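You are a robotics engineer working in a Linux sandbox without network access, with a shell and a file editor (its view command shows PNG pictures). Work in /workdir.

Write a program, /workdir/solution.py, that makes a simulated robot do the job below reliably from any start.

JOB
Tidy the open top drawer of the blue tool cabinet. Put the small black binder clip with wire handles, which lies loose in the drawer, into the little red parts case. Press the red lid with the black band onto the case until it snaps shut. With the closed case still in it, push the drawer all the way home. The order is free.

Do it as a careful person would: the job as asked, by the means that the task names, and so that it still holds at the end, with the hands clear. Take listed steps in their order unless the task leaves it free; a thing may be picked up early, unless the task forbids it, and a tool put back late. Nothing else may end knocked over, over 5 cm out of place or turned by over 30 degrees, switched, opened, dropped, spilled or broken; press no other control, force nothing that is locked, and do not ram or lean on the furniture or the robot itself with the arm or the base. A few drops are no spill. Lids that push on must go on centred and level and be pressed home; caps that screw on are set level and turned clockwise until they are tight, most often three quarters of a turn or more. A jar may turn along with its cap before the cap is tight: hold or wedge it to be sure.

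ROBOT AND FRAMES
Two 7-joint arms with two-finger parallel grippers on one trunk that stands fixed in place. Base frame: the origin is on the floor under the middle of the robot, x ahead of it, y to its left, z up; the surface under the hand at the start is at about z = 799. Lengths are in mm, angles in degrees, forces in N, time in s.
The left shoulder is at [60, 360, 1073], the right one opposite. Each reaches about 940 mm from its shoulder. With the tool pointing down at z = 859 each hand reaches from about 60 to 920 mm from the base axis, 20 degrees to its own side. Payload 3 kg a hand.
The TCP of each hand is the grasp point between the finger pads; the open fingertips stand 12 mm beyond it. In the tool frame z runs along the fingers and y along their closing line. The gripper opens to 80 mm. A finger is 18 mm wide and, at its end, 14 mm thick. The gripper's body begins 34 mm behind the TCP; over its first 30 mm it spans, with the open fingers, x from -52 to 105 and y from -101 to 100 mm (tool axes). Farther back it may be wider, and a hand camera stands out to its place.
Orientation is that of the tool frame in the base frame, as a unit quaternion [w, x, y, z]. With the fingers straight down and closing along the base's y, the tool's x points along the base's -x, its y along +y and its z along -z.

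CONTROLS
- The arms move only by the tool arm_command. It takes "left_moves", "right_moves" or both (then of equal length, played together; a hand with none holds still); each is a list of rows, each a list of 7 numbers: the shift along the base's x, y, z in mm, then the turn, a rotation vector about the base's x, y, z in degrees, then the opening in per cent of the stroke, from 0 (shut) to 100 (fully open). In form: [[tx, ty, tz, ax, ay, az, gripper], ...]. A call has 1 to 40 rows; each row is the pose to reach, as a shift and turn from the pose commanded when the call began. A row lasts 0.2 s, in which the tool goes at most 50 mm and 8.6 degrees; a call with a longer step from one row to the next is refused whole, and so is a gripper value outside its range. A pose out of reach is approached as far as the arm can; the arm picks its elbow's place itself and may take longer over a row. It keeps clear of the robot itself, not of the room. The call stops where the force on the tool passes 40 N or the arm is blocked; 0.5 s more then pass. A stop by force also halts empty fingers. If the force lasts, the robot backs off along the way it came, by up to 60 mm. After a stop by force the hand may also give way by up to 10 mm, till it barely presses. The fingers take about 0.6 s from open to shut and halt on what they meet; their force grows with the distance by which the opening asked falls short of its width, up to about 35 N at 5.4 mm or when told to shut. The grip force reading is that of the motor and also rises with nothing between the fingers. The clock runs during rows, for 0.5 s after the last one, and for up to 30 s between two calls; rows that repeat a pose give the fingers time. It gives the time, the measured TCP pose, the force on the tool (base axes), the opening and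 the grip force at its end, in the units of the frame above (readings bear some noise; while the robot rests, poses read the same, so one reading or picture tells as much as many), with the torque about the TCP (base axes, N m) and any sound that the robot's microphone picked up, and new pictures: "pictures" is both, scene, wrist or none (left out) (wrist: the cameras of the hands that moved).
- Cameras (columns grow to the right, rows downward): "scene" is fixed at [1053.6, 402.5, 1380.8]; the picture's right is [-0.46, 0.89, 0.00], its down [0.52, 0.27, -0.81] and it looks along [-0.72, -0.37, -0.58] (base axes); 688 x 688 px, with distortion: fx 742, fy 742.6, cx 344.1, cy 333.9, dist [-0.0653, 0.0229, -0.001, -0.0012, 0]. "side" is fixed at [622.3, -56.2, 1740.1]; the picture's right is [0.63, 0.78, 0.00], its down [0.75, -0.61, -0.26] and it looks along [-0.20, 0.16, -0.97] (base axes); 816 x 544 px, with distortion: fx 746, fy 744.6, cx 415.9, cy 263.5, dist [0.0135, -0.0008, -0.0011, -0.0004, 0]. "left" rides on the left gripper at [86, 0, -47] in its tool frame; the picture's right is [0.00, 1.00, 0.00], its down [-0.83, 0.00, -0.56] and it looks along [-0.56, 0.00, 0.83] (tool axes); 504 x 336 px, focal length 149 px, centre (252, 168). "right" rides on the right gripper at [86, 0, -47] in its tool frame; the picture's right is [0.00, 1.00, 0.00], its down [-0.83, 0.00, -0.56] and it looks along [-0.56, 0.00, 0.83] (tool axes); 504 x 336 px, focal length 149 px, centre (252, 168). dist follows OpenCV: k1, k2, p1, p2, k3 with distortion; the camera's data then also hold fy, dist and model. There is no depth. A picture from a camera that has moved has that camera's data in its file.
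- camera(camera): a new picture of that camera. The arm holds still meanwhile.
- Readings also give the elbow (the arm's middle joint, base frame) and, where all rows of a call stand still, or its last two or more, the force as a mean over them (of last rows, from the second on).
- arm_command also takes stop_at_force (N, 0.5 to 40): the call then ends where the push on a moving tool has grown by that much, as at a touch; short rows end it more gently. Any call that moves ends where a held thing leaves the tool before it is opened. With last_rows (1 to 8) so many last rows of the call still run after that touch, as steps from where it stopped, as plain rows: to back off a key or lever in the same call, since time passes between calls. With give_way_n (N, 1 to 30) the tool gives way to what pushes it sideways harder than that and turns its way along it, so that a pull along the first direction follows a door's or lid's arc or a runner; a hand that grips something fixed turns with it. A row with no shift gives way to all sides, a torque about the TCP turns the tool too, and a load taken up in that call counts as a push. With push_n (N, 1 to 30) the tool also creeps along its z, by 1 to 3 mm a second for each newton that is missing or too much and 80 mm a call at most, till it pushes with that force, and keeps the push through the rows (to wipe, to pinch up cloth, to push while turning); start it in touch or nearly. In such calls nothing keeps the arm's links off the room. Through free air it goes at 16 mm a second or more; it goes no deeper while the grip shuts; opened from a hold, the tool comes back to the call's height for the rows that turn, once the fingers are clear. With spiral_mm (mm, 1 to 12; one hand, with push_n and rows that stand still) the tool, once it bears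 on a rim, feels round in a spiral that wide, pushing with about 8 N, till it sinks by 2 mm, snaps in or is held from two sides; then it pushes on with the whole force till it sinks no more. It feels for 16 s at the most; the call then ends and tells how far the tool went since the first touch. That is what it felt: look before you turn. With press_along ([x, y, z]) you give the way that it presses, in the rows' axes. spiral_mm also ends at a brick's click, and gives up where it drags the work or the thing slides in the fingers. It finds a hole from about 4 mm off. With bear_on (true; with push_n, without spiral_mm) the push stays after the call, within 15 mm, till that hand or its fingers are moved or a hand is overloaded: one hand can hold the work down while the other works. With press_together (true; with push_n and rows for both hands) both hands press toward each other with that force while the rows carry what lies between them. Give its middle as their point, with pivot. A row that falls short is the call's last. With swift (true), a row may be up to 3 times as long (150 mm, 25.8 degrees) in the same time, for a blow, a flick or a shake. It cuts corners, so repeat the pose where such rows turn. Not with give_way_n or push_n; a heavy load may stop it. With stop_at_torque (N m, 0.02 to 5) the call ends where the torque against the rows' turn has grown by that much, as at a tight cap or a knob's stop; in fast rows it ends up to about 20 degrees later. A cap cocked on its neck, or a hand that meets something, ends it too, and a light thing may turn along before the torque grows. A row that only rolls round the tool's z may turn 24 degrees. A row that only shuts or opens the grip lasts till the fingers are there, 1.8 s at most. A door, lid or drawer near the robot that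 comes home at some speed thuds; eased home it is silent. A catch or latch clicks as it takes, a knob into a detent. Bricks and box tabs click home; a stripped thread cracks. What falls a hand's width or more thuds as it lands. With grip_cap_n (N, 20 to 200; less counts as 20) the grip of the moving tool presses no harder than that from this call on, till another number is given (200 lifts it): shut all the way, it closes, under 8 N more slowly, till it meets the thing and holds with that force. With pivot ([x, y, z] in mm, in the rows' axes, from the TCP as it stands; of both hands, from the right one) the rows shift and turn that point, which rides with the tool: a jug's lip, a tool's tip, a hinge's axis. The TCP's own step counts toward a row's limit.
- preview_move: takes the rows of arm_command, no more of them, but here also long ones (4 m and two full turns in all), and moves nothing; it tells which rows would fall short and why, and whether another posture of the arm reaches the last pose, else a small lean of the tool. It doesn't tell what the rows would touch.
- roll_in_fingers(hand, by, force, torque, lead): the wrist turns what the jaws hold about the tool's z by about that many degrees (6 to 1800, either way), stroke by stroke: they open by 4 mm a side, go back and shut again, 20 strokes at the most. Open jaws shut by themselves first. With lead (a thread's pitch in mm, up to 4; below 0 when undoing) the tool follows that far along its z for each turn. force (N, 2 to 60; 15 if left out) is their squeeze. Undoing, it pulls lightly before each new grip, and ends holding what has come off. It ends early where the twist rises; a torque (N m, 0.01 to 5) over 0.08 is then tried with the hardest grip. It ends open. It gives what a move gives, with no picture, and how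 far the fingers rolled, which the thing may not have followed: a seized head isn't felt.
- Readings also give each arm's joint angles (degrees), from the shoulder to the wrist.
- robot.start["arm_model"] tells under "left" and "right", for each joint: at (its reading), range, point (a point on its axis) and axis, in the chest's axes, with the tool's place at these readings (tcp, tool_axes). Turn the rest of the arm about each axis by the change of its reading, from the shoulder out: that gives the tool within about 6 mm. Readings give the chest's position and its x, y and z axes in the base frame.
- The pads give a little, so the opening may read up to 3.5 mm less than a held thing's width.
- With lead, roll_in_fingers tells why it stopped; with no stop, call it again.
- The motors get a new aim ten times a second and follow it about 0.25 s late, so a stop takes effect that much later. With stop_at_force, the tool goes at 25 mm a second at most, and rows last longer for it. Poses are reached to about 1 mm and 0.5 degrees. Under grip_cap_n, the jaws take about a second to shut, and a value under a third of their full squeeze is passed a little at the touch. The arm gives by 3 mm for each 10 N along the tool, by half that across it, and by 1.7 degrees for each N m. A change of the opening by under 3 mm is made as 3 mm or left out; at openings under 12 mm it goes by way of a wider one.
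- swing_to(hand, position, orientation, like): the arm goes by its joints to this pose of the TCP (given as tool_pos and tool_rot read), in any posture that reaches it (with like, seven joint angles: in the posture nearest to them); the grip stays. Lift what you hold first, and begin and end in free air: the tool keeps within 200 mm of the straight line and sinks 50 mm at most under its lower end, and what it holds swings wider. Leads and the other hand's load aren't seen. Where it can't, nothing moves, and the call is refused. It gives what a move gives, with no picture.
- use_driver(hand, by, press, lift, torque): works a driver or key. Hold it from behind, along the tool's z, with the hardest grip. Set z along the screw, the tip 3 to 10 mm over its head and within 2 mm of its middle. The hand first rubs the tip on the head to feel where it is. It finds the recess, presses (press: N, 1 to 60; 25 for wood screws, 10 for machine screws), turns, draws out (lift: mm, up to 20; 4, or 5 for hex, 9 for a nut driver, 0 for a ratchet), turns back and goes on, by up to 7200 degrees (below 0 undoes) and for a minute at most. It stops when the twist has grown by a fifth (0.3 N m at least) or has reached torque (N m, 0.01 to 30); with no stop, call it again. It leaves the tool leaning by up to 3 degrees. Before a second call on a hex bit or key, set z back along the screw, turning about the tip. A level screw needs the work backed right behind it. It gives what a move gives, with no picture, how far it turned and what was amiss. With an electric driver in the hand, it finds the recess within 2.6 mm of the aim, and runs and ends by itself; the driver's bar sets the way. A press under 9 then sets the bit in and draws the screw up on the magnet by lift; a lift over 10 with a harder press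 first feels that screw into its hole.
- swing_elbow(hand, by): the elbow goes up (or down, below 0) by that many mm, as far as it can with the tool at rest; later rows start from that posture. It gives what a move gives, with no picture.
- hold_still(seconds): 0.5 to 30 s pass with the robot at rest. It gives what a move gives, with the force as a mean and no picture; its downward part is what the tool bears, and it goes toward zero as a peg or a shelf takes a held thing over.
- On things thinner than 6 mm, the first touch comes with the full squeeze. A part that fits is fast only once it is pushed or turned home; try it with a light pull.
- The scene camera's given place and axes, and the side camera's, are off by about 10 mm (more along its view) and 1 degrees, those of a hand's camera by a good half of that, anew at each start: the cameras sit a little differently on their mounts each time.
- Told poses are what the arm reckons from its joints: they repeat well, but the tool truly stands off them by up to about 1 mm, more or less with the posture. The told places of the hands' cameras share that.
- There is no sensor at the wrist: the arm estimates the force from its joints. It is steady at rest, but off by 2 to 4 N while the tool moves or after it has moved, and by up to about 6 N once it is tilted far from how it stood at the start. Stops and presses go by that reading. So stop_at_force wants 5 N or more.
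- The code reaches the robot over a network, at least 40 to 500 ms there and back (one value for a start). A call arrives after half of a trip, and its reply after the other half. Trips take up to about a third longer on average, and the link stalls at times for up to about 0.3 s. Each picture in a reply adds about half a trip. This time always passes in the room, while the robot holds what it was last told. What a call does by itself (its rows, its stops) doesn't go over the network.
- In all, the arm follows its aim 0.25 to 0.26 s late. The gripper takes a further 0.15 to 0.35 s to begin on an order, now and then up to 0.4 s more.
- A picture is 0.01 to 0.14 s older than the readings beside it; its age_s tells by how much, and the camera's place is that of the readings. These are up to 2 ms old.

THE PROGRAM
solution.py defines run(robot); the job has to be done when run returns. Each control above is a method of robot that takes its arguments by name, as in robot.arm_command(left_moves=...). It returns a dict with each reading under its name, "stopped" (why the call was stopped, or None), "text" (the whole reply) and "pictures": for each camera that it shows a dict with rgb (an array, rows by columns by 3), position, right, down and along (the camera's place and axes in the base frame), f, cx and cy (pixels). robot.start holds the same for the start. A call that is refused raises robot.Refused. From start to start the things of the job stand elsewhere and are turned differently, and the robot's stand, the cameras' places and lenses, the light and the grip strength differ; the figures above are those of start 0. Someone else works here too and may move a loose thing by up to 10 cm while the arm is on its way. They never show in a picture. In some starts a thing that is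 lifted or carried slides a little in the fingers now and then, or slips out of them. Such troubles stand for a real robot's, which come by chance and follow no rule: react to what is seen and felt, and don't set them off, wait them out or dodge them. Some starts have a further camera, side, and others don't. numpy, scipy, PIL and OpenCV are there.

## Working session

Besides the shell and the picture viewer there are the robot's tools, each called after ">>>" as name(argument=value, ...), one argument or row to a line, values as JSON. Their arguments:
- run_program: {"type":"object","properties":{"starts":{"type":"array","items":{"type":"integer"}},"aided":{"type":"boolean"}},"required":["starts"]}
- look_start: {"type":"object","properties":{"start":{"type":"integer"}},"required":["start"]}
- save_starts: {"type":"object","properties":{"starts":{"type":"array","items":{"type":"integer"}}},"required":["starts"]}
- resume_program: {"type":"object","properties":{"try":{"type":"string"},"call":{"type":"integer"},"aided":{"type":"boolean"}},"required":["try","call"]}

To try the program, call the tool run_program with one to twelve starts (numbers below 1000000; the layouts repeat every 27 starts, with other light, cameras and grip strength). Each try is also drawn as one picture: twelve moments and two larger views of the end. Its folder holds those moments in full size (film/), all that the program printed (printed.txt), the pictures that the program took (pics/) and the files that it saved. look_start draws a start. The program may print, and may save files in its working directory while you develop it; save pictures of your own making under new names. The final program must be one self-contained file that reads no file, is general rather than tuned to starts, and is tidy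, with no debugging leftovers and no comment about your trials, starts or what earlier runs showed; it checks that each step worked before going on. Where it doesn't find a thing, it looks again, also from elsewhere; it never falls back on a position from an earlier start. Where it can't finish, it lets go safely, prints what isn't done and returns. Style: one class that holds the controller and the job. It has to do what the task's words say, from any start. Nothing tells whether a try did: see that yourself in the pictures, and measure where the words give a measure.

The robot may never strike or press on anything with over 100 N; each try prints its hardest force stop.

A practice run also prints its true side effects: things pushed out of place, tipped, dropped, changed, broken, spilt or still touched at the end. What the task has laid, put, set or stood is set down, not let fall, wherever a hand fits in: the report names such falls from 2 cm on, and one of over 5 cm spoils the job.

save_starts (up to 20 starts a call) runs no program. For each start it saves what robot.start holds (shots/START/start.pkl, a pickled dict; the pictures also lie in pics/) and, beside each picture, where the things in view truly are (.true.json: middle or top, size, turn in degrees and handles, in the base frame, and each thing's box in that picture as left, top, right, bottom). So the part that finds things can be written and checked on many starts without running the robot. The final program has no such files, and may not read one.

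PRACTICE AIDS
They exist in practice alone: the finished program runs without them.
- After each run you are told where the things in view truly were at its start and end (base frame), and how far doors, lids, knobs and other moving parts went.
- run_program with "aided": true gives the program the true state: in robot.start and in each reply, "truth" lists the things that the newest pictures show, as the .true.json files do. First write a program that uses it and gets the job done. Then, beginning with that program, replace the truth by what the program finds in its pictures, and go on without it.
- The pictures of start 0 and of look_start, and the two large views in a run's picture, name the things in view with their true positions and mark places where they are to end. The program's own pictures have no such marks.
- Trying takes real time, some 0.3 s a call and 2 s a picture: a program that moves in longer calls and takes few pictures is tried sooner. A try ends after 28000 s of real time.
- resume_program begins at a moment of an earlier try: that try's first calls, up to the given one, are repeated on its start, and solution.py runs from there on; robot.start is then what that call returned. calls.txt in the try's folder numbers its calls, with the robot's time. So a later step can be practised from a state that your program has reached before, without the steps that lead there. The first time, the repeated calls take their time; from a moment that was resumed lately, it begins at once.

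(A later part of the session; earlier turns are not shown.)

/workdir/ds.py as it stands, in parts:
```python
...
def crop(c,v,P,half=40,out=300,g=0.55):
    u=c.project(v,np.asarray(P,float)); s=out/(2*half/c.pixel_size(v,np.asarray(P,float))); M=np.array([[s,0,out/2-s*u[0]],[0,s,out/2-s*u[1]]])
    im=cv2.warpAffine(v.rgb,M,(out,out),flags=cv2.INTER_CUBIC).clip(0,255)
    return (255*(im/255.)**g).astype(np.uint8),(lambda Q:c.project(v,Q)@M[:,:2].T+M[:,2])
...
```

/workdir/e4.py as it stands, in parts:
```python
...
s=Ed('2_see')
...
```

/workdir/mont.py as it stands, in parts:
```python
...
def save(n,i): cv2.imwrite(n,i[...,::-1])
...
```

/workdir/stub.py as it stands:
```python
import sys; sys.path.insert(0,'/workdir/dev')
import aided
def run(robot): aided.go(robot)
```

View /workdir/viz/case_059_0.png

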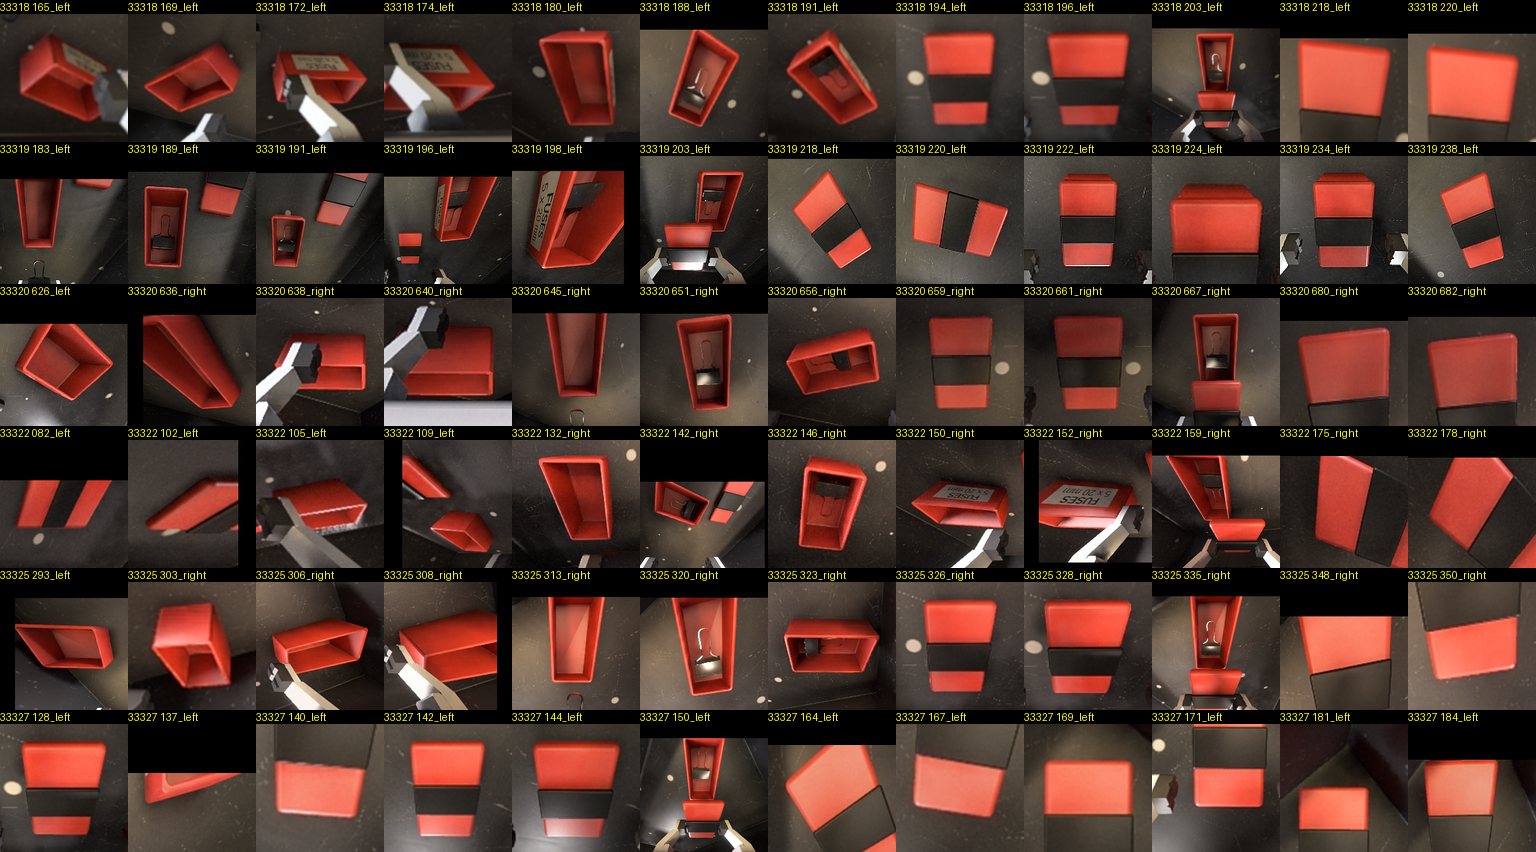

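View /workdir/viz/case_059_1.png

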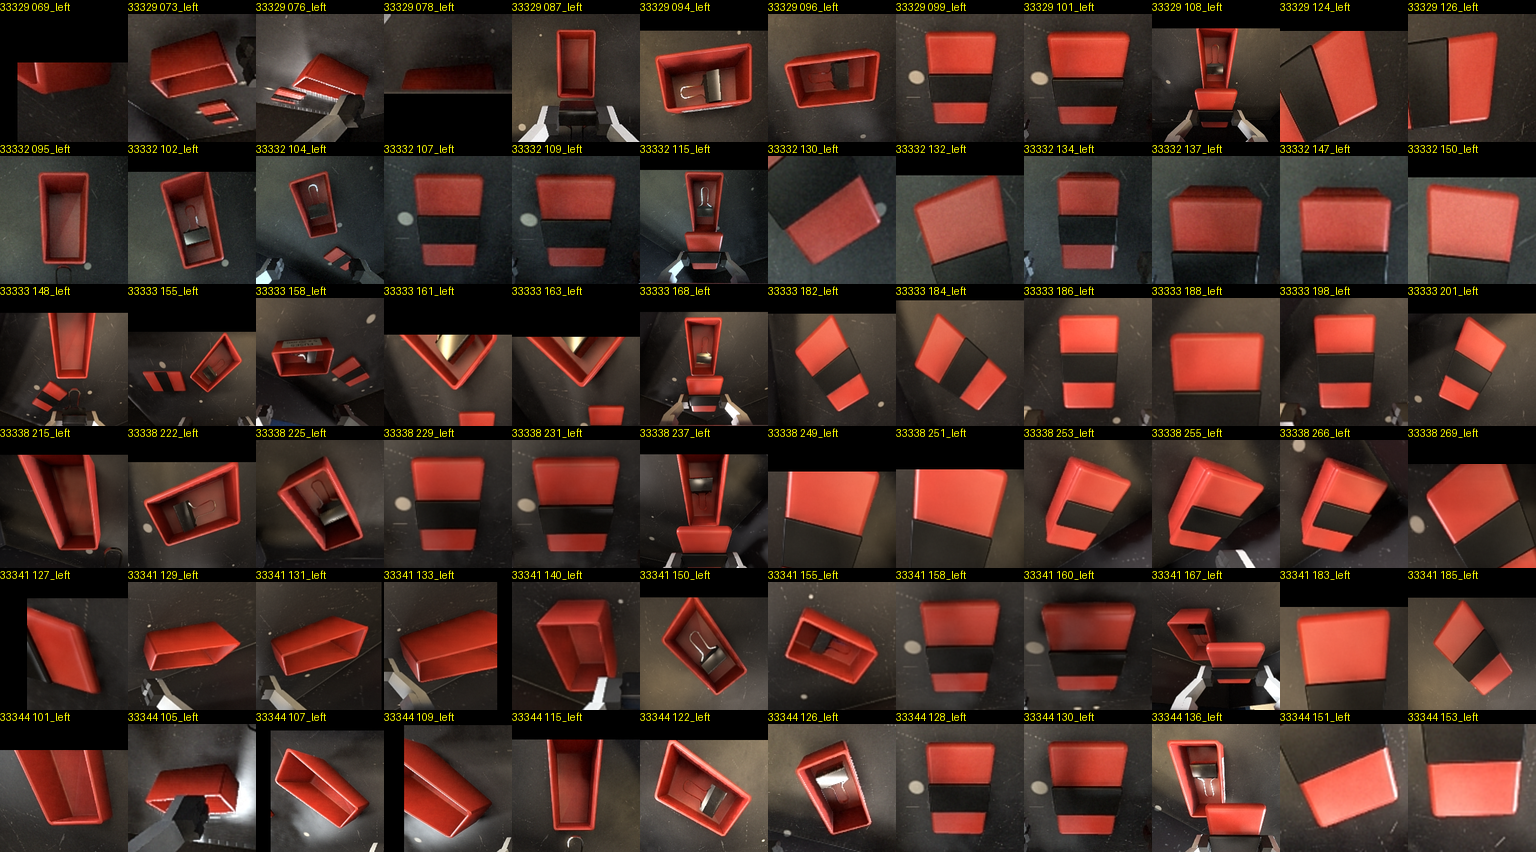

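```bash
cd /workdir; cp stub.py solution.py
```

```text
(no output)
```

>>> run_program(
  starts=[33320,33325],
  aided=true,
)

```text
start 33320: the program ran to its end; ended at 314 s after 156 calls; force stops 0; side effects: none; picture: runs/060_start33320/film.png
truly, at the start (base frame, mm): binder clip middle [448.0, -38.0, 807.0], turned -41.0 degrees; red fuse case middle [605.0, 55.0, 819.0], turned 124.0 degrees; top tool cabinet drawer middle [451.0, -100.0, 841.0], slid to 330.0 (shut 0.0, open 375.0); lab oven heat dial middle [649.0, -260.0, 1032.0], turned to 0.0 degrees (shut 0.0, open 270.0); lab oven door middle [666.0, -103.0, 1315.0], turned to 0.0 degrees (shut 0.0, open 110.0); fuse case lid middle [480.0, -250.0, 806.0], turned 90.0 degrees
truly, at the end (base frame, mm): binder clip middle [930.0, 65.0, 811.0], turned 34.0 degrees; red fuse case middle [939.0, 56.0, 819.0], turned 124.0 degrees; top tool cabinet drawer middle [781.0, -100.0, 841.0], slid to 0.0 (shut 0.0, open 375.0); lab oven heat dial middle [649.0, -260.0, 1032.0], turned to 0.0 degrees (shut 0.0, open 270.0); second tool cabinet drawer middle [781.0, -100.0, 694.0], slid to 0.0 (shut 0.0, open 375.0); fuse case lid middle [939.0, 56.0, 846.0], turned 123.0 degrees; lab oven door middle [666.0, -103.0, 1315.0], turned to 0.0 degrees (shut 0.0, open 110.0); third tool cabinet drawer middle [781.0, -100.0, 547.0], slid to 0.0 (shut 0.0, open 375.0)
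truly, parts that move: top tool cabinet drawer slides from 0 (shut) to 375 (open) mm: 330 at the start, 0 to 370.6 on the way, 0 at the end; lab oven heat dial turns from 0 (shut) to 270 (open) degrees: 0 at the start, 0 to 0 on the way, 0 at the end; lab oven door turns from 0 (shut) to 110 (open) degrees: 0 at the start, 0 to 0 on the way, 0 at the end; second tool cabinet drawer slides from 0 (shut) to 375 (open) mm: 0 at the start, 0 to 0 on the way, 0 at the end; third tool cabinet drawer slides from 0 (shut) to 375 (open) mm: 0 at the start, 0 to 0 on the way, 0 at the end
The job is done. | setbacks 1 leant 0 cpu 31 s

start 33325: the program ran to its end; ended at 364 s after 167 calls; force stops 0; side effects: none; picture: runs/060_start33325/film.png
truly, at the start (base frame, mm): binder clip middle [368.0, 100.0, 807.0], turned 89.0 degrees; red fuse case middle [544.0, 211.0, 819.0], turned 105.0 degrees; top tool cabinet drawer middle [602.0, -35.0, 841.0], slid to 330.0 (shut 0.0, open 375.0); lab oven heat dial middle [855.0, -8.0, 1032.0], turned to -0.0 degrees (shut 0.0, open 270.0); lab oven door middle [756.0, 115.0, 1315.0], turned to 0.0 degrees (shut 0.0, open 110.0); fuse case lid middle [728.0, -120.0, 806.0], turned 135.0 degrees
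truly, at the end (base frame, mm): binder clip middle [790.0, 456.0, 811.0], turned 13.0 degrees; red fuse case middle [787.0, 454.0, 819.0], turned 105.0 degrees; top tool cabinet drawer middle [835.0, 199.0, 841.0], slid to 0.0 (shut 0.0, open 375.0); lab oven heat dial middle [855.0, -8.0, 1032.0], turned to -0.0 degrees (shut 0.0, open 270.0); second tool cabinet drawer middle [835.0, 199.0, 694.0], slid to 0.0 (shut 0.0, open 375.0); lab oven door middle [756.0, 115.0, 1315.0], turned to 0.0 degrees (shut 0.0, open 110.0); third tool cabinet drawer middle [835.0, 199.0, 547.0], slid to 0.0 (shut 0.0, open 375.0); fuse case lid middle [787.0, 454.0, 846.0], turned -75.0 degrees
truly, parts that move: top tool cabinet drawer slides from 0 (shut) to 375 (open) mm: 330 at the start, -0 to 369.3 on the way, 0 at the end; lab oven heat dial turns from 0 (shut) to 270 (open) degrees: -0 at the start, -0 to -0 on the way, -0 at the end; lab oven door turns from 0 (shut) to 110 (open) degrees: 0 at the start, 0 to 0 on the way, 0 at the end; second tool cabinet drawer slides from 0 (shut) to 375 (open) mm: 0 at the start, 0 to 0 on the way, 0 at the end; third tool cabinet drawer slides from 0 (shut) to 375 (open) mm: 0 at the start, 0 to 0 on the way, 0 at the end
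The job is done. | setbacks 0 leant 0 cpu 35 s
```

```bash
cd /workdir; cp final_058.py solution.py; for s in 33320 33325; do echo == $s; grep -v "conf \|shares" runs/060_start$s/log.txt | cut -c1-150 | head -90; done
```

```text
== 33320
[6 t=11] drawer [ 349.1 -101.5    0.     0. ] 312
[39 t=80] found lid [ 131.1 -150.2   90. ]  0.86 err [-1  1  0] z799 tilt 0
[42 t=86] found case [255.7 154.5 124. ]  1.02 err [-1  0  0] z799 tilt 0
[57 t=124] found clip [100.5  62.  -42. ] lying 0.48 z799 err [ 1  1 -1] z799 tilt 0
[57 t=124] surveyed [348.  -98.9   0.   -0.1] 312 11 home [257.2 155.3 799.  124.1]
[65 t=139] OPEN WIDER True 350 370.6
[65 t=139] pick clip left [ 90.5  50.9 816.9  48.   30.    0. ] w 32
   [72] !! stopped in row 5 (left hand): the held thing left the tool; the commanded pose is now the measured one
Setback: what the left hand held has slipped out
[78 t=166] in case False  0.74 [799.0, 816.0]
[98 t=205] found clip [ 95.9  71.6 -66. ] lying 0.50 0.30 0.15 z799 err [ 0  1 -2] z799 tilt 0
[98 t=205] pick clip right [ 82.2  65.5 816.9  24.   30.    0. ] w 32
[118 t=242] in case True done 0.29 0.03 0.06 z802 [803.0, 820.0]
[118 t=242] pick lid right [ 131.1 -149.1  815.4   90.    10.     0. ] w 52
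[129 t=263]   seat [253.6 155.9 853.9 123.8  11.5   0. ] vs blind [-0.1 -1.2 -1.5]
   [137] !! heard: snap
[138 t=279]   pressed True [0.6 0.7 1.7]
[144 t=287] found lid [254.3 155.4 123.5]  0.90 err [-1  0  0] z839 tilt 0
[144 t=287] shut
   [154] !! heard: click
The job is done.
== 33325
[6 t=11] drawer [ 528.3 -102.5    0.    45. ] 312
[44 t=100] found lid [ 131.5 -151.    90.1]  0.84 err [ 0 -1  0] z799 tilt 0
[52 t=120] found case [236.  213.9  60.4]  1.01 err [ 0 -1  0] z799 tilt 0
[62 t=148] found clip [ 33.9 260.8  44. ] lying 0.48 z799 err [0 1 0] z799 tilt 0
[62 t=148] surveyed [ 528.6 -107.6    0.    45. ] 312 11 home [235.8 213.8 799.   60.2]
[71 t=165] OPEN WIDER True 349 369.3
[71 t=165] drag clip [ 33.9 260.8  44. ] left [ 32.3 199.7 825.  -15.   58.    0. ] open 80.0 by [  65.  -112.6    0. ]
[108 t=246] found clip [ 90.5 144.   64. ] lying 0.54 0.20 0.13 z799 err [ 0 -1  2] z799 tilt 0
[108 t=246] pick clip right [107.6 135.7 815.4 -26.   10.    0. ] w 32
[127 t=282] in case True done 0.44 0.09 0.31 z802 [803.0, 820.0]
[127 t=282] pick lid right [ 131.5 -151.   814.   -89.9    0.     0. ] w 52
[138 t=304]   seat [235.2 213.9 853.4  60.3  -0.6   0. ] vs blind [ 1.7 -1.1 -0.6]
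   [146] !! heard: snap
[147 t=322]   pressed True [-0.3 -0.2  0.7]
[155 t=336] found lid [234.  213.5  60.1]  0.94 err [ 0 -1  0] z839 tilt 0
[155 t=336] shut
   [165] !! heard: click
The job is done.
```

```bash
cd /workdir; cat > t88.py <<'E'
import sys,glob,os
from PIL import Image,ImageDraw
run=sys.argv[1]
ps=[p for p in sorted(glob.glob('runs/%s/pics/*.png'%run)) if p.endswith(('left.png','right.png'))]
n=[int(os.path.basename(p)[:3]) for p in ps]
# the second of two close-in pictures, followed by a run of moves
ps=[p for i,p in enumerate(ps[1:-1],1) if n[i]-n[i-1]==2 and n[i+1]-n[i]>4 and n[i]>50]
W,H=250,200
im=Image.new('RGB',(6*W,((len(ps)+5)//6)*H)); d=ImageDraw.Draw(im)
for i,p in enumerate(ps):
    a=Image.open(p).convert('RGB').crop((102,50,402,290)).resize((W,H),Image.LANCZOS).point(lambda v:255*(v/255)**0.65)
    im.paste(a,(i%6*W,i//6*H)); d.text((i%6*W+2,i//6*H+2),os.path.basename(p),fill='yellow')
im.save('viz/seq_%s.png'%run); print(len(ps))
E
python3 t88.py 059_start33320; tail -45 runs/059_start33320/calls.txt | awk '{printf "%s:%s ", $1,substr($4,1,3)}'
cat > solution.py <<'E'
def run(robot):
    for camera in ("left", "right", "scene"):
        for t in robot.camera(camera=camera).get("truth") or []:
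            if t["name"] in ("binder clip", "red fuse case"):
                print(camera, {k: v for k, v in t.items() if k != "box"})
E
```

```text
11
594:arm 595:arm 596:cam 597:arm 598:arm 599:arm 600:cam 601:arm 602:arm 603:cam 604:arm 605:cam 606:arm 607:arm 608:arm 609:arm 610:arm 611:cam 612:arm 613:arm 614:arm 615:arm 616:arm 617:arm 618:arm 619:arm 620:arm 621:arm 622:arm 623:arm 624:cam 625:arm 626:cam 627:arm 628:arm 629:arm 630:cam 631:cam 632:cam 633:arm 634:arm 635:arm 636:arm 637:arm 638:arm 
```

View /workdir/viz/seq_059_start33320.png

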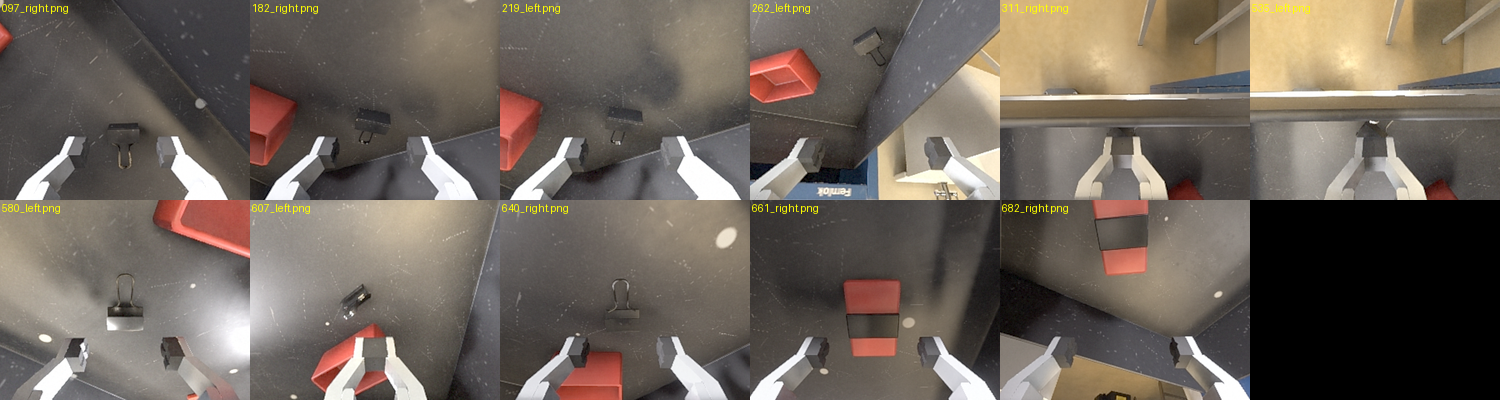

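>>> resume_program(
  try="059_start33320",
  call=596,
  aided=true,
)

```text
start 33320: the program ran to its end; ended at 1260 s after 3 calls; force stops 0; side effects: none; picture: runs/061_start33320/film.png
truly, at the start (base frame, mm): binder clip middle [448.0, -38.0, 807.0], turned -41.0 degrees; red fuse case middle [605.0, 55.0, 819.0], turned 124.0 degrees; top tool cabinet drawer middle [451.0, -100.0, 841.0], slid to 330.0 (shut 0.0, open 375.0); lab oven heat dial middle [649.0, -260.0, 1032.0], turned to 0.0 degrees (shut 0.0, open 270.0); lab oven door middle [666.0, -103.0, 1315.0], turned to 0.0 degrees (shut 0.0, open 110.0); fuse case lid middle [480.0, -250.0, 806.0], turned 90.0 degrees
truly, at the end (base frame, mm): binder clip middle [569.0, 49.0, 805.0], turned 34.0 degrees; red fuse case middle [565.0, 54.0, 819.0], turned 124.0 degrees; top tool cabinet drawer middle [410.0, -100.0, 841.0], slid to 371.0 (shut 0.0, open 375.0); fuse case lid middle [439.0, -250.0, 806.0], turned 90.0 degrees; second tool cabinet drawer middle [781.0, -100.0, 694.0], slid to 0.0 (shut 0.0, open 375.0); lab oven heat dial middle [649.0, -260.0, 1032.0], turned to 0.0 degrees (shut 0.0, open 270.0)
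truly, parts that move: top tool cabinet drawer slides from 0 (shut) to 375 (open) mm: 330 at the start, 330 to 371 on the way, 371 at the end; lab oven heat dial turns from 0 (shut) to 270 (open) degrees: 0 at the start, 0 to 0 on the way, 0 at the end; lab oven door turns from 0 (shut) to 110 (open) degrees: 0 at the start, 0 to 0 on the way, 0 at the end; second tool cabinet drawer slides from 0 (shut) to 375 (open) mm: 0 at the start, 0 to 0 on the way, 0 at the end; third tool cabinet drawer slides from 0 (shut) to 375 (open) mm: 0 at the start, 0 to 0 on the way, 0 at the end
left {'name': 'binder clip', 'centre': [569.0, 49.0, 805.0], 'size': [32.0, 53.0, 17.0], 'yaw': 34.0, 'tilt': 166, 'foot_top_z': [790.0, 820.0]}
left {'name': 'red fuse case', 'centre': [565.0, 54.0, 819.0], 'size': [90.0, 50.0, 40.0], 'yaw': 124.0, 'tilt': 0, 'foot_top_z': [799.0, 839.0]}
right {'name': 'binder clip', 'centre': [569.0, 49.0, 805.0], 'size': [32.0, 53.0, 17.0], 'yaw': 34.0, 'tilt': 166, 'foot_top_z': [790.0, 820.0]}
right {'name': 'red fuse case', 'centre': [565.0, 54.0, 819.0], 'size': [90.0, 50.0, 40.0], 'yaw': 124.0, 'tilt': 0, 'foot_top_z': [799.0, 839.0]}
scene {'name': 'binder clip', 'centre': [569.0, 49.0, 805.0], 'size': [32.0, 53.0, 17.0], 'yaw': 34.0, 'tilt': 166, 'foot_top_z': [790.0, 820.0]}
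scene {'name': 'red fuse case', 'centre': [565.0, 54.0, 819.0], 'size': [90.0, 50.0, 40.0], 'yaw': 124.0, 'tilt': 0, 'foot_top_z': [799.0, 839.0]}
```

```bash
cd /workdir; cp final_058.py solution.py
```

```text
(no output)
```

```bash
cd /workdir; cmp solution.py final_058.py && echo "solution = final_058"
```

```text
solution = final_058
```

>>> run_program(
  starts=[63318,63320,63321,63323,63325,63327,63328,63331,63332,63333,63334,63336],
  aided=false,
)

```text
start 63318: the program ran to its end; ended at 353 s after 176 calls; force stops 0; side effects: none; picture: runs/062_start63318/film.png
truly, at the start (base frame, mm): binder clip middle [451.0, 55.0, 807.0], turned -51.0 degrees; red fuse case middle [529.0, 86.0, 819.0], turned 90.0 degrees; top tool cabinet drawer middle [501.0, 50.0, 841.0], slid to 330.0 (shut 0.0, open 375.0); lab oven heat dial middle [699.0, -110.0, 1032.0], turned to -0.0 degrees (shut 0.0, open 270.0); lab oven door middle [716.0, 47.0, 1315.0], turned to 0.0 degrees (shut 0.0, open 110.0); fuse case lid middle [530.0, -100.0, 806.0], turned 90.0 degrees
truly, at the end (base frame, mm): red fuse case middle [863.0, 86.0, 819.0], turned 101.0 degrees; top tool cabinet drawer middle [831.0, 50.0, 841.0], slid to 0.0 (shut 0.0, open 375.0); lab oven heat dial middle [699.0, -110.0, 1032.0], turned to -0.0 degrees (shut 0.0, open 270.0); fuse case lid middle [863.0, 86.0, 846.0], turned 101.0 degrees; second tool cabinet drawer middle [831.0, 50.0, 694.0], slid to 0.0 (shut 0.0, open 375.0); lab oven door middle [716.0, 47.0, 1315.0], turned to 0.0 degrees (shut 0.0, open 110.0); third tool cabinet drawer middle [831.0, 50.0, 547.0], slid to 0.0 (shut 0.0, open 375.0)
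truly, parts that move: top tool cabinet drawer slides from 0 (shut) to 375 (open) mm: 330 at the start, 0 to 330 on the way, 0 at the end; lab oven heat dial turns from 0 (shut) to 270 (open) degrees: -0 at the start, -0 to -0 on the way, -0 at the end; lab oven door turns from 0 (shut) to 110 (open) degrees: 0 at the start, 0 to 0 on the way, 0 at the end; second tool cabinet drawer slides from 0 (shut) to 375 (open) mm: 0 at the start, 0 to 0 on the way, 0 at the end; third tool cabinet drawer slides from 0 (shut) to 375 (open) mm: 0 at the start, 0 to 0 on the way, 0 at the end
Setback: the case is no longer where it was
The job is done.

start 63320: the program ran to its end; ended at 353 s after 208 calls; force stops 0; side effects: none; picture: runs/062_start63320/film.png
truly, at the start (base frame, mm): binder clip middle [437.0, 177.0, 807.0], turned -160.0 degrees; red fuse case middle [643.0, -163.0, 819.0], turned -108.0 degrees; top tool cabinet drawer middle [501.0, 50.0, 841.0], slid to 330.0 (shut 0.0, open 375.0); lab oven door middle [716.0, 47.0, 1315.0], turned to 0.0 degrees (shut 0.0, open 110.0); lab oven heat dial middle [699.0, -110.0, 1032.0], turned to -0.0 degrees (shut 0.0, open 270.0); fuse case lid middle [530.0, -100.0, 806.0], turned 90.0 degrees
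truly, at the end (base frame, mm): top tool cabinet drawer middle [831.0, 50.0, 841.0], slid to 0.0 (shut 0.0, open 375.0); lab oven heat dial middle [699.0, -110.0, 1032.0], turned to -0.0 degrees (shut 0.0, open 270.0); second tool cabinet drawer middle [831.0, 50.0, 694.0], slid to 0.0 (shut 0.0, open 375.0); lab oven door middle [716.0, 47.0, 1315.0], turned to 0.0 degrees (shut 0.0, open 110.0); fuse case lid middle [951.0, -163.0, 846.0], turned 73.0 degrees; third tool cabinet drawer middle [831.0, 50.0, 547.0], slid to 0.0 (shut 0.0, open 375.0)
truly, parts that move: top tool cabinet drawer slides from 0 (shut) to 375 (open) mm: 330 at the start, 0 to 369.6 on the way, 0 at the end; lab oven door turns from 0 (shut) to 110 (open) degrees: 0 at the start, 0 to 0 on the way, 0 at the end; lab oven heat dial turns from 0 (shut) to 270 (open) degrees: -0 at the start, -0 to -0 on the way, -0 at the end; second tool cabinet drawer slides from 0 (shut) to 375 (open) mm: 0 at the start, 0 to 0 on the way, 0 at the end; third tool cabinet drawer slides from 0 (shut) to 375 (open) mm: 0 at the start, 0 to 0 on the way, 0 at the end
Setback: the clip is no longer where it was
Setback: the case cannot be reached with the lid in hand
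Setback: the case cannot be reached with the lid in hand
The job is done.

start 63321: the program ran to its end; ended at 212 s after 127 calls; force stops 0; side effects: none; picture: runs/062_start63321/film.png
truly, at the start (base frame, mm): binder clip middle [593.0, 95.0, 807.0], turned -133.0 degrees; red fuse case middle [471.0, 88.0, 819.0], turned 35.0 degrees; top tool cabinet drawer middle [531.0, 36.0, 841.0], slid to 330.0 (shut 0.0, open 375.0); lab oven heat dial middle [784.0, 63.0, 1032.0], turned to -0.0 degrees (shut 0.0, open 270.0); fuse case lid middle [658.0, -49.0, 806.0], turned 135.0 degrees; lab oven door middle [686.0, 186.0, 1315.0], turned to 0.0 degrees (shut 0.0, open 110.0)
truly, at the end (base frame, mm): red fuse case middle [714.0, 330.0, 819.0], turned 35.0 degrees; top tool cabinet drawer middle [764.0, 269.0, 841.0], slid to 0.0 (shut 0.0, open 375.0); lab oven heat dial middle [784.0, 63.0, 1032.0], turned to -0.0 degrees (shut 0.0, open 270.0); fuse case lid middle [714.0, 330.0, 846.0], turned 34.0 degrees; second tool cabinet drawer middle [764.0, 269.0, 694.0], slid to 0.0 (shut 0.0, open 375.0); lab oven door middle [686.0, 186.0, 1315.0], turned to 0.0 degrees (shut 0.0, open 110.0); third tool cabinet drawer middle [764.0, 269.0, 547.0], slid to 0.0 (shut 0.0, open 375.0)
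truly, parts that move: top tool cabinet drawer slides from 0 (shut) to 375 (open) mm: 330 at the start, -0 to 330 on the way, 0 at the end; lab oven heat dial turns from 0 (shut) to 270 (open) degrees: -0 at the start, -0 to -0 on the way, -0 at the end; lab oven door turns from 0 (shut) to 110 (open) degrees: 0 at the start, 0 to 0 on the way, 0 at the end; second tool cabinet drawer slides from 0 (shut) to 375 (open) mm: 0 at the start, 0 to 0 on the way, 0 at the end; third tool cabinet drawer slides from 0 (shut) to 375 (open) mm: 0 at the start, 0 to 0 on the way, 0 at the end
The job is done.

start 63323: the program ran to its end; ended at 269 s after 178 calls; force stops 0; side effects: none; picture: runs/062_start63323/film.png
truly, at the start (base frame, mm): binder clip middle [657.0, 65.0, 807.0], turned 111.0 degrees; red fuse case middle [548.0, 142.0, 819.0], turned -147.0 degrees; top tool cabinet drawer middle [551.0, -100.0, 841.0], slid to 330.0 (shut 0.0, open 375.0); lab oven heat dial middle [749.0, -260.0, 1032.0], turned to -0.0 degrees (shut 0.0, open 270.0); fuse case lid middle [580.0, -250.0, 806.0], turned 90.0 degrees; lab oven door middle [766.0, -103.0, 1315.0], turned to 0.0 degrees (shut 0.0, open 110.0)
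truly, at the end (base frame, mm): red fuse case middle [897.0, 116.0, 819.0], turned -137.0 degrees; top tool cabinet drawer middle [881.0, -100.0, 841.0], slid to 0.0 (shut 0.0, open 375.0); lab oven heat dial middle [749.0, -260.0, 1032.0], turned to -0.0 degrees (shut 0.0, open 270.0); second tool cabinet drawer middle [881.0, -100.0, 694.0], slid to 0.0 (shut 0.0, open 375.0); fuse case lid middle [897.0, 116.0, 846.0], turned -137.0 degrees; lab oven door middle [766.0, -103.0, 1315.0], turned to 0.0 degrees (shut 0.0, open 110.0); third tool cabinet drawer middle [881.0, -100.0, 547.0], slid to 0.0 (shut 0.0, open 375.0)
truly, parts that move: top tool cabinet drawer slides from 0 (shut) to 375 (open) mm: 330 at the start, -0 to 330 on the way, 0 at the end; lab oven heat dial turns from 0 (shut) to 270 (open) degrees: -0 at the start, -0 to -0 on the way, -0 at the end; lab oven door turns from 0 (shut) to 110 (open) degrees: 0 at the start, 0 to 0 on the way, 0 at the end; second tool cabinet drawer slides from 0 (shut) to 375 (open) mm: 0 at the start, 0 to 0 on the way, 0 at the end; third tool cabinet drawer slides from 0 (shut) to 375 (open) mm: 0 at the start, 0 to 0 on the way, 0 at the end
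The job is done.

start 63325: the program ran to its end; ended at 220 s after 126 calls; force stops 0; side effects: none; picture: runs/062_start63325/film.png
truly, at the start (base frame, mm): binder clip middle [563.0, 136.0, 807.0], turned -147.0 degrees; red fuse case middle [517.0, -62.0, 819.0], turned -129.0 degrees; top tool cabinet drawer middle [401.0, -50.0, 841.0], slid to 330.0 (shut 0.0, open 375.0); lab oven heat dial middle [599.0, -210.0, 1032.0], turned to -0.0 degrees (shut 0.0, open 270.0); lab oven door middle [616.0, -53.0, 1315.0], turned to 0.0 degrees (shut 0.0, open 110.0); fuse case lid middle [430.0, -200.0, 806.0], turned 90.0 degrees
truly, at the end (base frame, mm): red fuse case middle [854.0, -63.0, 819.0], turned -129.0 degrees; top tool cabinet drawer middle [731.0, -50.0, 841.0], slid to 0.0 (shut 0.0, open 375.0); lab oven heat dial middle [599.0, -210.0, 1032.0], turned to -0.0 degrees (shut 0.0, open 270.0); second tool cabinet drawer middle [731.0, -50.0, 694.0], slid to 0.0 (shut 0.0, open 375.0); fuse case lid middle [854.0, -63.0, 846.0], turned 51.0 degrees; lab oven door middle [616.0, -53.0, 1315.0], turned to 0.0 degrees (shut 0.0, open 110.0); third tool cabinet drawer middle [731.0, -50.0, 547.0], slid to 0.0 (shut 0.0, open 375.0)
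truly, parts that move: top tool cabinet drawer slides from 0 (shut) to 375 (open) mm: 330 at the start, 0 to 370.4 on the way, 0 at the end; lab oven heat dial turns from 0 (shut) to 270 (open) degrees: -0 at the start, -0 to -0 on the way, -0 at the end; lab oven door turns from 0 (shut) to 110 (open) degrees: 0 at the start, 0 to 0 on the way, 0 at the end; second tool cabinet drawer slides from 0 (shut) to 375 (open) mm: 0 at the start, 0 to 0 on the way, 0 at the end; third tool cabinet drawer slides from 0 (shut) to 375 (open) mm: 0 at the start, 0 to 0 on the way, 0 at the end
The job is done.

start 63327: the program ran to its end; ended at 262 s after 161 calls; force stops 0; side effects: none; picture: runs/062_start63327/film.png
truly, at the start (base frame, mm): binder clip middle [558.0, 136.0, 807.0], turned -43.0 degrees; red fuse case middle [654.0, 44.0, 819.0], turned -16.0 degrees; top tool cabinet drawer middle [566.0, 70.0, 841.0], slid to 330.0 (shut 0.0, open 375.0); lab oven heat dial middle [593.0, -183.0, 1032.0], turned to -0.0 degrees (shut 0.0, open 270.0); lab oven door middle [716.0, -85.0, 1315.0], turned to 0.0 degrees (shut 0.0, open 110.0); fuse case lid middle [481.0, -57.0, 806.0], turned 45.0 degrees
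truly, at the end (base frame, mm): red fuse case middle [889.0, -191.0, 819.0], turned -15.0 degrees; top tool cabinet drawer middle [800.0, -163.0, 841.0], slid to -0.0 (shut 0.0, open 375.0); lab oven heat dial middle [593.0, -183.0, 1032.0], turned to -0.0 degrees (shut 0.0, open 270.0); second tool cabinet drawer middle [800.0, -163.0, 694.0], slid to 0.0 (shut 0.0, open 375.0); fuse case lid middle [889.0, -191.0, 846.0], turned 165.0 degrees; lab oven door middle [716.0, -85.0, 1315.0], turned to 0.0 degrees (shut 0.0, open 110.0); third tool cabinet drawer middle [800.0, -163.0, 547.0], slid to 0.0 (shut 0.0, open 375.0)
truly, parts that move: top tool cabinet drawer slides from 0 (shut) to 375 (open) mm: 330 at the start, 0 to 330 on the way, -0 at the end; lab oven heat dial turns from 0 (shut) to 270 (open) degrees: -0 at the start, -0 to -0 on the way, -0 at the end; lab oven door turns from 0 (shut) to 110 (open) degrees: 0 at the start, 0 to 0 on the way, 0 at the end; second tool cabinet drawer slides from 0 (shut) to 375 (open) mm: 0 at the start, 0 to 0 on the way, 0 at the end; third tool cabinet drawer slides from 0 (shut) to 375 (open) mm: 0 at the start, 0 to 0 on the way, 0 at the end
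The job is done.

start 63328: the program ran to its end; ended at 319 s after 176 calls; force stops 0; side effects: none; picture: runs/062_start63328/film.png
truly, at the start (base frame, mm): binder clip middle [542.0, 114.0, 807.0], turned -177.0 degrees; red fuse case middle [702.0, 125.0, 819.0], turned 5.0 degrees; top tool cabinet drawer middle [551.0, 0.0, 841.0], slid to 330.0 (shut 0.0, open 375.0); lab oven heat dial middle [749.0, -160.0, 1032.0], turned to 0.0 degrees (shut 0.0, open 270.0); lab oven door middle [766.0, -3.0, 1315.0], turned to 0.0 degrees (shut 0.0, open 110.0); fuse case lid middle [580.0, -150.0, 806.0], turned 90.0 degrees
truly, at the end (base frame, mm): red fuse case middle [1035.0, 120.0, 819.0], turned 5.0 degrees; top tool cabinet drawer middle [881.0, 0.0, 841.0], slid to -0.0 (shut 0.0, open 375.0); lab oven heat dial middle [749.0, -160.0, 1032.0], turned to 0.0 degrees (shut 0.0, open 270.0); second tool cabinet drawer middle [881.0, 0.0, 694.0], slid to 0.0 (shut 0.0, open 375.0); fuse case lid middle [1035.0, 120.0, 846.0], turned -175.0 degrees; lab oven door middle [766.0, -3.0, 1315.0], turned to 0.0 degrees (shut 0.0, open 110.0); third tool cabinet drawer middle [881.0, 0.0, 547.0], slid to 0.0 (shut 0.0, open 375.0)
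truly, parts that move: top tool cabinet drawer slides from 0 (shut) to 375 (open) mm: 330 at the start, 0 to 369.2 on the way, -0 at the end; lab oven heat dial turns from 0 (shut) to 270 (open) degrees: 0 at the start, 0 to 0 on the way, 0 at the end; lab oven door turns from 0 (shut) to 110 (open) degrees: 0 at the start, 0 to 0 on the way, 0 at the end; second tool cabinet drawer slides from 0 (shut) to 375 (open) mm: 0 at the start, 0 to 0 on the way, 0 at the end; third tool cabinet drawer slides from 0 (shut) to 375 (open) mm: 0 at the start, 0 to 0 on the way, 0 at the end
Setback: the lid is no longer where it was
The job is done.

start 63331: the program ran to its end; ended at 323 s after 194 calls; force stops 0; side effects: none; picture: runs/062_start63331/film.png
truly, at the start (base frame, mm): binder clip middle [550.0, 21.0, 807.0], turned 69.0 degrees; red fuse case middle [707.0, -81.0, 819.0], turned -44.0 degrees; top tool cabinet drawer middle [602.0, 35.0, 841.0], slid to 330.0 (shut 0.0, open 375.0); lab oven heat dial middle [629.0, -219.0, 1032.0], turned to 0.0 degrees (shut 0.0, open 270.0); lab oven door middle [752.0, -120.0, 1315.0], turned to 0.0 degrees (shut 0.0, open 110.0); fuse case lid middle [516.0, -92.0, 806.0], turned 45.0 degrees
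truly, at the end (base frame, mm): red fuse case middle [946.0, -320.0, 819.0], turned -44.0 degrees; top tool cabinet drawer middle [835.0, -199.0, 841.0], slid to 0.0 (shut 0.0, open 375.0); lab oven heat dial middle [629.0, -219.0, 1032.0], turned to 0.0 degrees (shut 0.0, open 270.0); second tool cabinet drawer middle [835.0, -199.0, 694.0], slid to 0.0 (shut 0.0, open 375.0); fuse case lid middle [946.0, -320.0, 846.0], turned 136.0 degrees; lab oven door middle [752.0, -120.0, 1315.0], turned to 0.0 degrees (shut 0.0, open 110.0); third tool cabinet drawer middle [835.0, -199.0, 547.0], slid to 0.0 (shut 0.0, open 375.0)
truly, parts that move: top tool cabinet drawer slides from 0 (shut) to 375 (open) mm: 330 at the start, 0 to 370.2 on the way, 0 at the end; lab oven heat dial turns from 0 (shut) to 270 (open) degrees: 0 at the start, 0 to 0 on the way, 0 at the end; lab oven door turns from 0 (shut) to 110 (open) degrees: 0 at the start, 0 to 0 on the way, 0 at the end; second tool cabinet drawer slides from 0 (shut) to 375 (open) mm: 0 at the start, 0 to 0 on the way, 0 at the end; third tool cabinet drawer slides from 0 (shut) to 375 (open) mm: 0 at the start, 0 to 0 on the way, 0 at the end
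Setback: what the left hand held has slipped out
The job is done.

start 63332: the program ran to its end; ended at 276 s after 169 calls; force stops 0; side effects: none; picture: runs/062_start63332/film.png
truly, at the start (base frame, mm): binder clip middle [566.0, 33.0, 807.0], turned 157.0 degrees; red fuse case middle [688.0, -101.0, 819.0], turned 28.0 degrees; top tool cabinet drawer middle [602.0, 35.0, 841.0], slid to 330.0 (shut 0.0, open 375.0); lab oven heat dial middle [629.0, -218.0, 1032.0], turned to -0.0 degrees (shut 0.0, open 270.0); lab oven door middle [752.0, -120.0, 1315.0], turned to 0.0 degrees (shut 0.0, open 110.0); fuse case lid middle [516.0, -92.0, 806.0], turned 45.0 degrees
truly, at the end (base frame, mm): red fuse case middle [927.0, -339.0, 819.0], turned 9.0 degrees; top tool cabinet drawer middle [835.0, -199.0, 841.0], slid to 0.0 (shut 0.0, open 375.0); lab oven heat dial middle [629.0, -218.0, 1032.0], turned to -0.0 degrees (shut 0.0, open 270.0); second tool cabinet drawer middle [835.0, -199.0, 694.0], slid to 0.0 (shut 0.0, open 375.0); fuse case lid middle [927.0, -339.0, 846.0], turned 9.0 degrees; lab oven door middle [752.0, -120.0, 1315.0], turned to 0.0 degrees (shut 0.0, open 110.0); third tool cabinet drawer middle [835.0, -199.0, 547.0], slid to 0.0 (shut 0.0, open 375.0)
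truly, parts that move: top tool cabinet drawer slides from 0 (shut) to 375 (open) mm: 330 at the start, 0 to 370.9 on the way, 0 at the end; lab oven heat dial turns from 0 (shut) to 270 (open) degrees: -0 at the start, -0 to -0 on the way, -0 at the end; lab oven door turns from 0 (shut) to 110 (open) degrees: 0 at the start, 0 to 0 on the way, 0 at the end; second tool cabinet drawer slides from 0 (shut) to 375 (open) mm: 0 at the start, 0 to 0 on the way, 0 at the end; third tool cabinet drawer slides from 0 (shut) to 375 (open) mm: 0 at the start, 0 to 0 on the way, 0 at the end
Setback: the clip is no longer where it was
The job is done.

start 63333: the program ran to its end; ended at 238 s after 156 calls; force stops 0; side effects: none; picture: runs/062_start63333/film.png
truly, at the start (base frame, mm): binder clip middle [515.0, -78.0, 807.0], turned -172.0 degrees; red fuse case middle [465.0, 130.0, 819.0], turned -31.0 degrees; top tool cabinet drawer middle [401.0, -50.0, 841.0], slid to 330.0 (shut 0.0, open 375.0); lab oven heat dial middle [599.0, -210.0, 1032.0], turned to -0.0 degrees (shut 0.0, open 270.0); lab oven door middle [616.0, -53.0, 1315.0], turned to 0.0 degrees (shut 0.0, open 110.0); fuse case lid middle [430.0, -200.0, 806.0], turned 90.0 degrees
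truly, at the end (base frame, mm): red fuse case middle [801.0, 129.0, 819.0], turned -32.0 degrees; top tool cabinet drawer middle [731.0, -50.0, 841.0], slid to 0.0 (shut 0.0, open 375.0); lab oven heat dial middle [599.0, -210.0, 1032.0], turned to -0.0 degrees (shut 0.0, open 270.0); second tool cabinet drawer middle [731.0, -50.0, 694.0], slid to 0.0 (shut 0.0, open 375.0); fuse case lid middle [801.0, 129.0, 846.0], turned 149.0 degrees; lab oven door middle [616.0, -53.0, 1315.0], turned to 0.0 degrees (shut 0.0, open 110.0); third tool cabinet drawer middle [731.0, -50.0, 547.0], slid to 0.0 (shut 0.0, open 375.0)
truly, parts that move: top tool cabinet drawer slides from 0 (shut) to 375 (open) mm: 330 at the start, 0 to 330 on the way, 0 at the end; lab oven heat dial turns from 0 (shut) to 270 (open) degrees: -0 at the start, -0 to -0 on the way, -0 at the end; lab oven door turns from 0 (shut) to 110 (open) degrees: 0 at the start, 0 to 0 on the way, 0 at the end; third tool cabinet drawer slides from 0 (shut) to 375 (open) mm: 0 at the start, 0 to 0 on the way, 0 at the end; second tool cabinet drawer slides from 0 (shut) to 375 (open) mm: 0 at the start, 0 to 0 on the way, 0 at the end
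Setback: what the left hand held has slipped out
The job is done.

start 63334: the program ran to its end; ended at 340 s after 173 calls; force stops 0; side effects: none; picture: runs/062_start63334/film.png
truly, at the start (base frame, mm): binder clip middle [472.0, 9.0, 807.0], turned 131.0 degrees; red fuse case middle [697.0, -8.0, 819.0], turned 122.0 degrees; top tool cabinet drawer middle [566.0, -1.0, 841.0], slid to 330.0 (shut 0.0, open 375.0); lab oven heat dial middle [593.0, -254.0, 1032.0], turned to -0.0 degrees (shut 0.0, open 270.0); fuse case lid middle [481.0, -127.0, 806.0], turned 45.0 degrees; lab oven door middle [716.0, -155.0, 1315.0], turned to 0.0 degrees (shut 0.0, open 110.0)
truly, at the end (base frame, mm): red fuse case middle [934.0, -246.0, 819.0], turned 122.0 degrees; top tool cabinet drawer middle [800.0, -234.0, 841.0], slid to 0.0 (shut 0.0, open 375.0); lab oven heat dial middle [593.0, -254.0, 1032.0], turned to -0.0 degrees (shut 0.0, open 270.0); second tool cabinet drawer middle [800.0, -234.0, 694.0], slid to 0.0 (shut 0.0, open 375.0); fuse case lid middle [934.0, -246.0, 846.0], turned 123.0 degrees; lab oven door middle [716.0, -155.0, 1315.0], turned to 0.0 degrees (shut 0.0, open 110.0); third tool cabinet drawer middle [800.0, -234.0, 547.0], slid to 0.0 (shut 0.0, open 375.0)
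truly, parts that move: top tool cabinet drawer slides from 0 (shut) to 375 (open) mm: 330 at the start, 0 to 330 on the way, 0 at the end; lab oven heat dial turns from 0 (shut) to 270 (open) degrees: -0 at the start, -0 to -0 on the way, -0 at the end; lab oven door turns from 0 (shut) to 110 (open) degrees: 0 at the start, 0 to 0 on the way, 0 at the end; second tool cabinet drawer slides from 0 (shut) to 375 (open) mm: 0 at the start, 0 to 0 on the way, 0 at the end; third tool cabinet drawer slides from 0 (shut) to 375 (open) mm: 0 at the start, 0 to 0 on the way, 0 at the end
Setback: the clip is no longer where it was
The job is done.

start 63336: the program ran to its end; ended at 287 s after 164 calls; force stops 0; side effects: none; picture: runs/062_start63336/film.png
truly, at the start (base frame, mm): binder clip middle [457.0, 100.0, 807.0], turned -176.0 degrees; red fuse case middle [501.0, -149.0, 819.0], turned 92.0 degrees; top tool cabinet drawer middle [531.0, 105.0, 841.0], slid to 330.0 (shut 0.0, open 375.0); lab oven heat dial middle [558.0, -148.0, 1032.0], turned to -0.0 degrees (shut 0.0, open 270.0); lab oven door middle [681.0, -49.0, 1315.0], turned to 0.0 degrees (shut 0.0, open 110.0); fuse case lid middle [445.0, -21.0, 806.0], turned 45.0 degrees
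truly, at the end (base frame, mm): red fuse case middle [740.0, -388.0, 819.0], turned 92.0 degrees; top tool cabinet drawer middle [764.0, -128.0, 841.0], slid to 0.0 (shut 0.0, open 375.0); lab oven heat dial middle [558.0, -148.0, 1032.0], turned to -0.0 degrees (shut 0.0, open 270.0); second tool cabinet drawer middle [764.0, -128.0, 694.0], slid to 0.0 (shut 0.0, open 375.0); lab oven door middle [681.0, -49.0, 1315.0], turned to 0.0 degrees (shut 0.0, open 110.0); third tool cabinet drawer middle [764.0, -128.0, 547.0], slid to 0.0 (shut 0.0, open 375.0); fuse case lid middle [740.0, -388.0, 846.0], turned 91.0 degrees
truly, parts that move: top tool cabinet drawer slides from 0 (shut) to 375 (open) mm: 330 at the start, 0 to 370.6 on the way, 0 at the end; lab oven heat dial turns from 0 (shut) to 270 (open) degrees: -0 at the start, -0 to -0 on the way, -0 at the end; lab oven door turns from 0 (shut) to 110 (open) degrees: 0 at the start, 0 to 0 on the way, 0 at the end; second tool cabinet drawer slides from 0 (shut) to 375 (open) mm: 0 at the start, 0 to 0 on the way, 0 at the end; third tool cabinet drawer slides from 0 (shut) to 375 (open) mm: 0 at the start, 0 to 0 on the way, 0 at the end
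The job is done.
```

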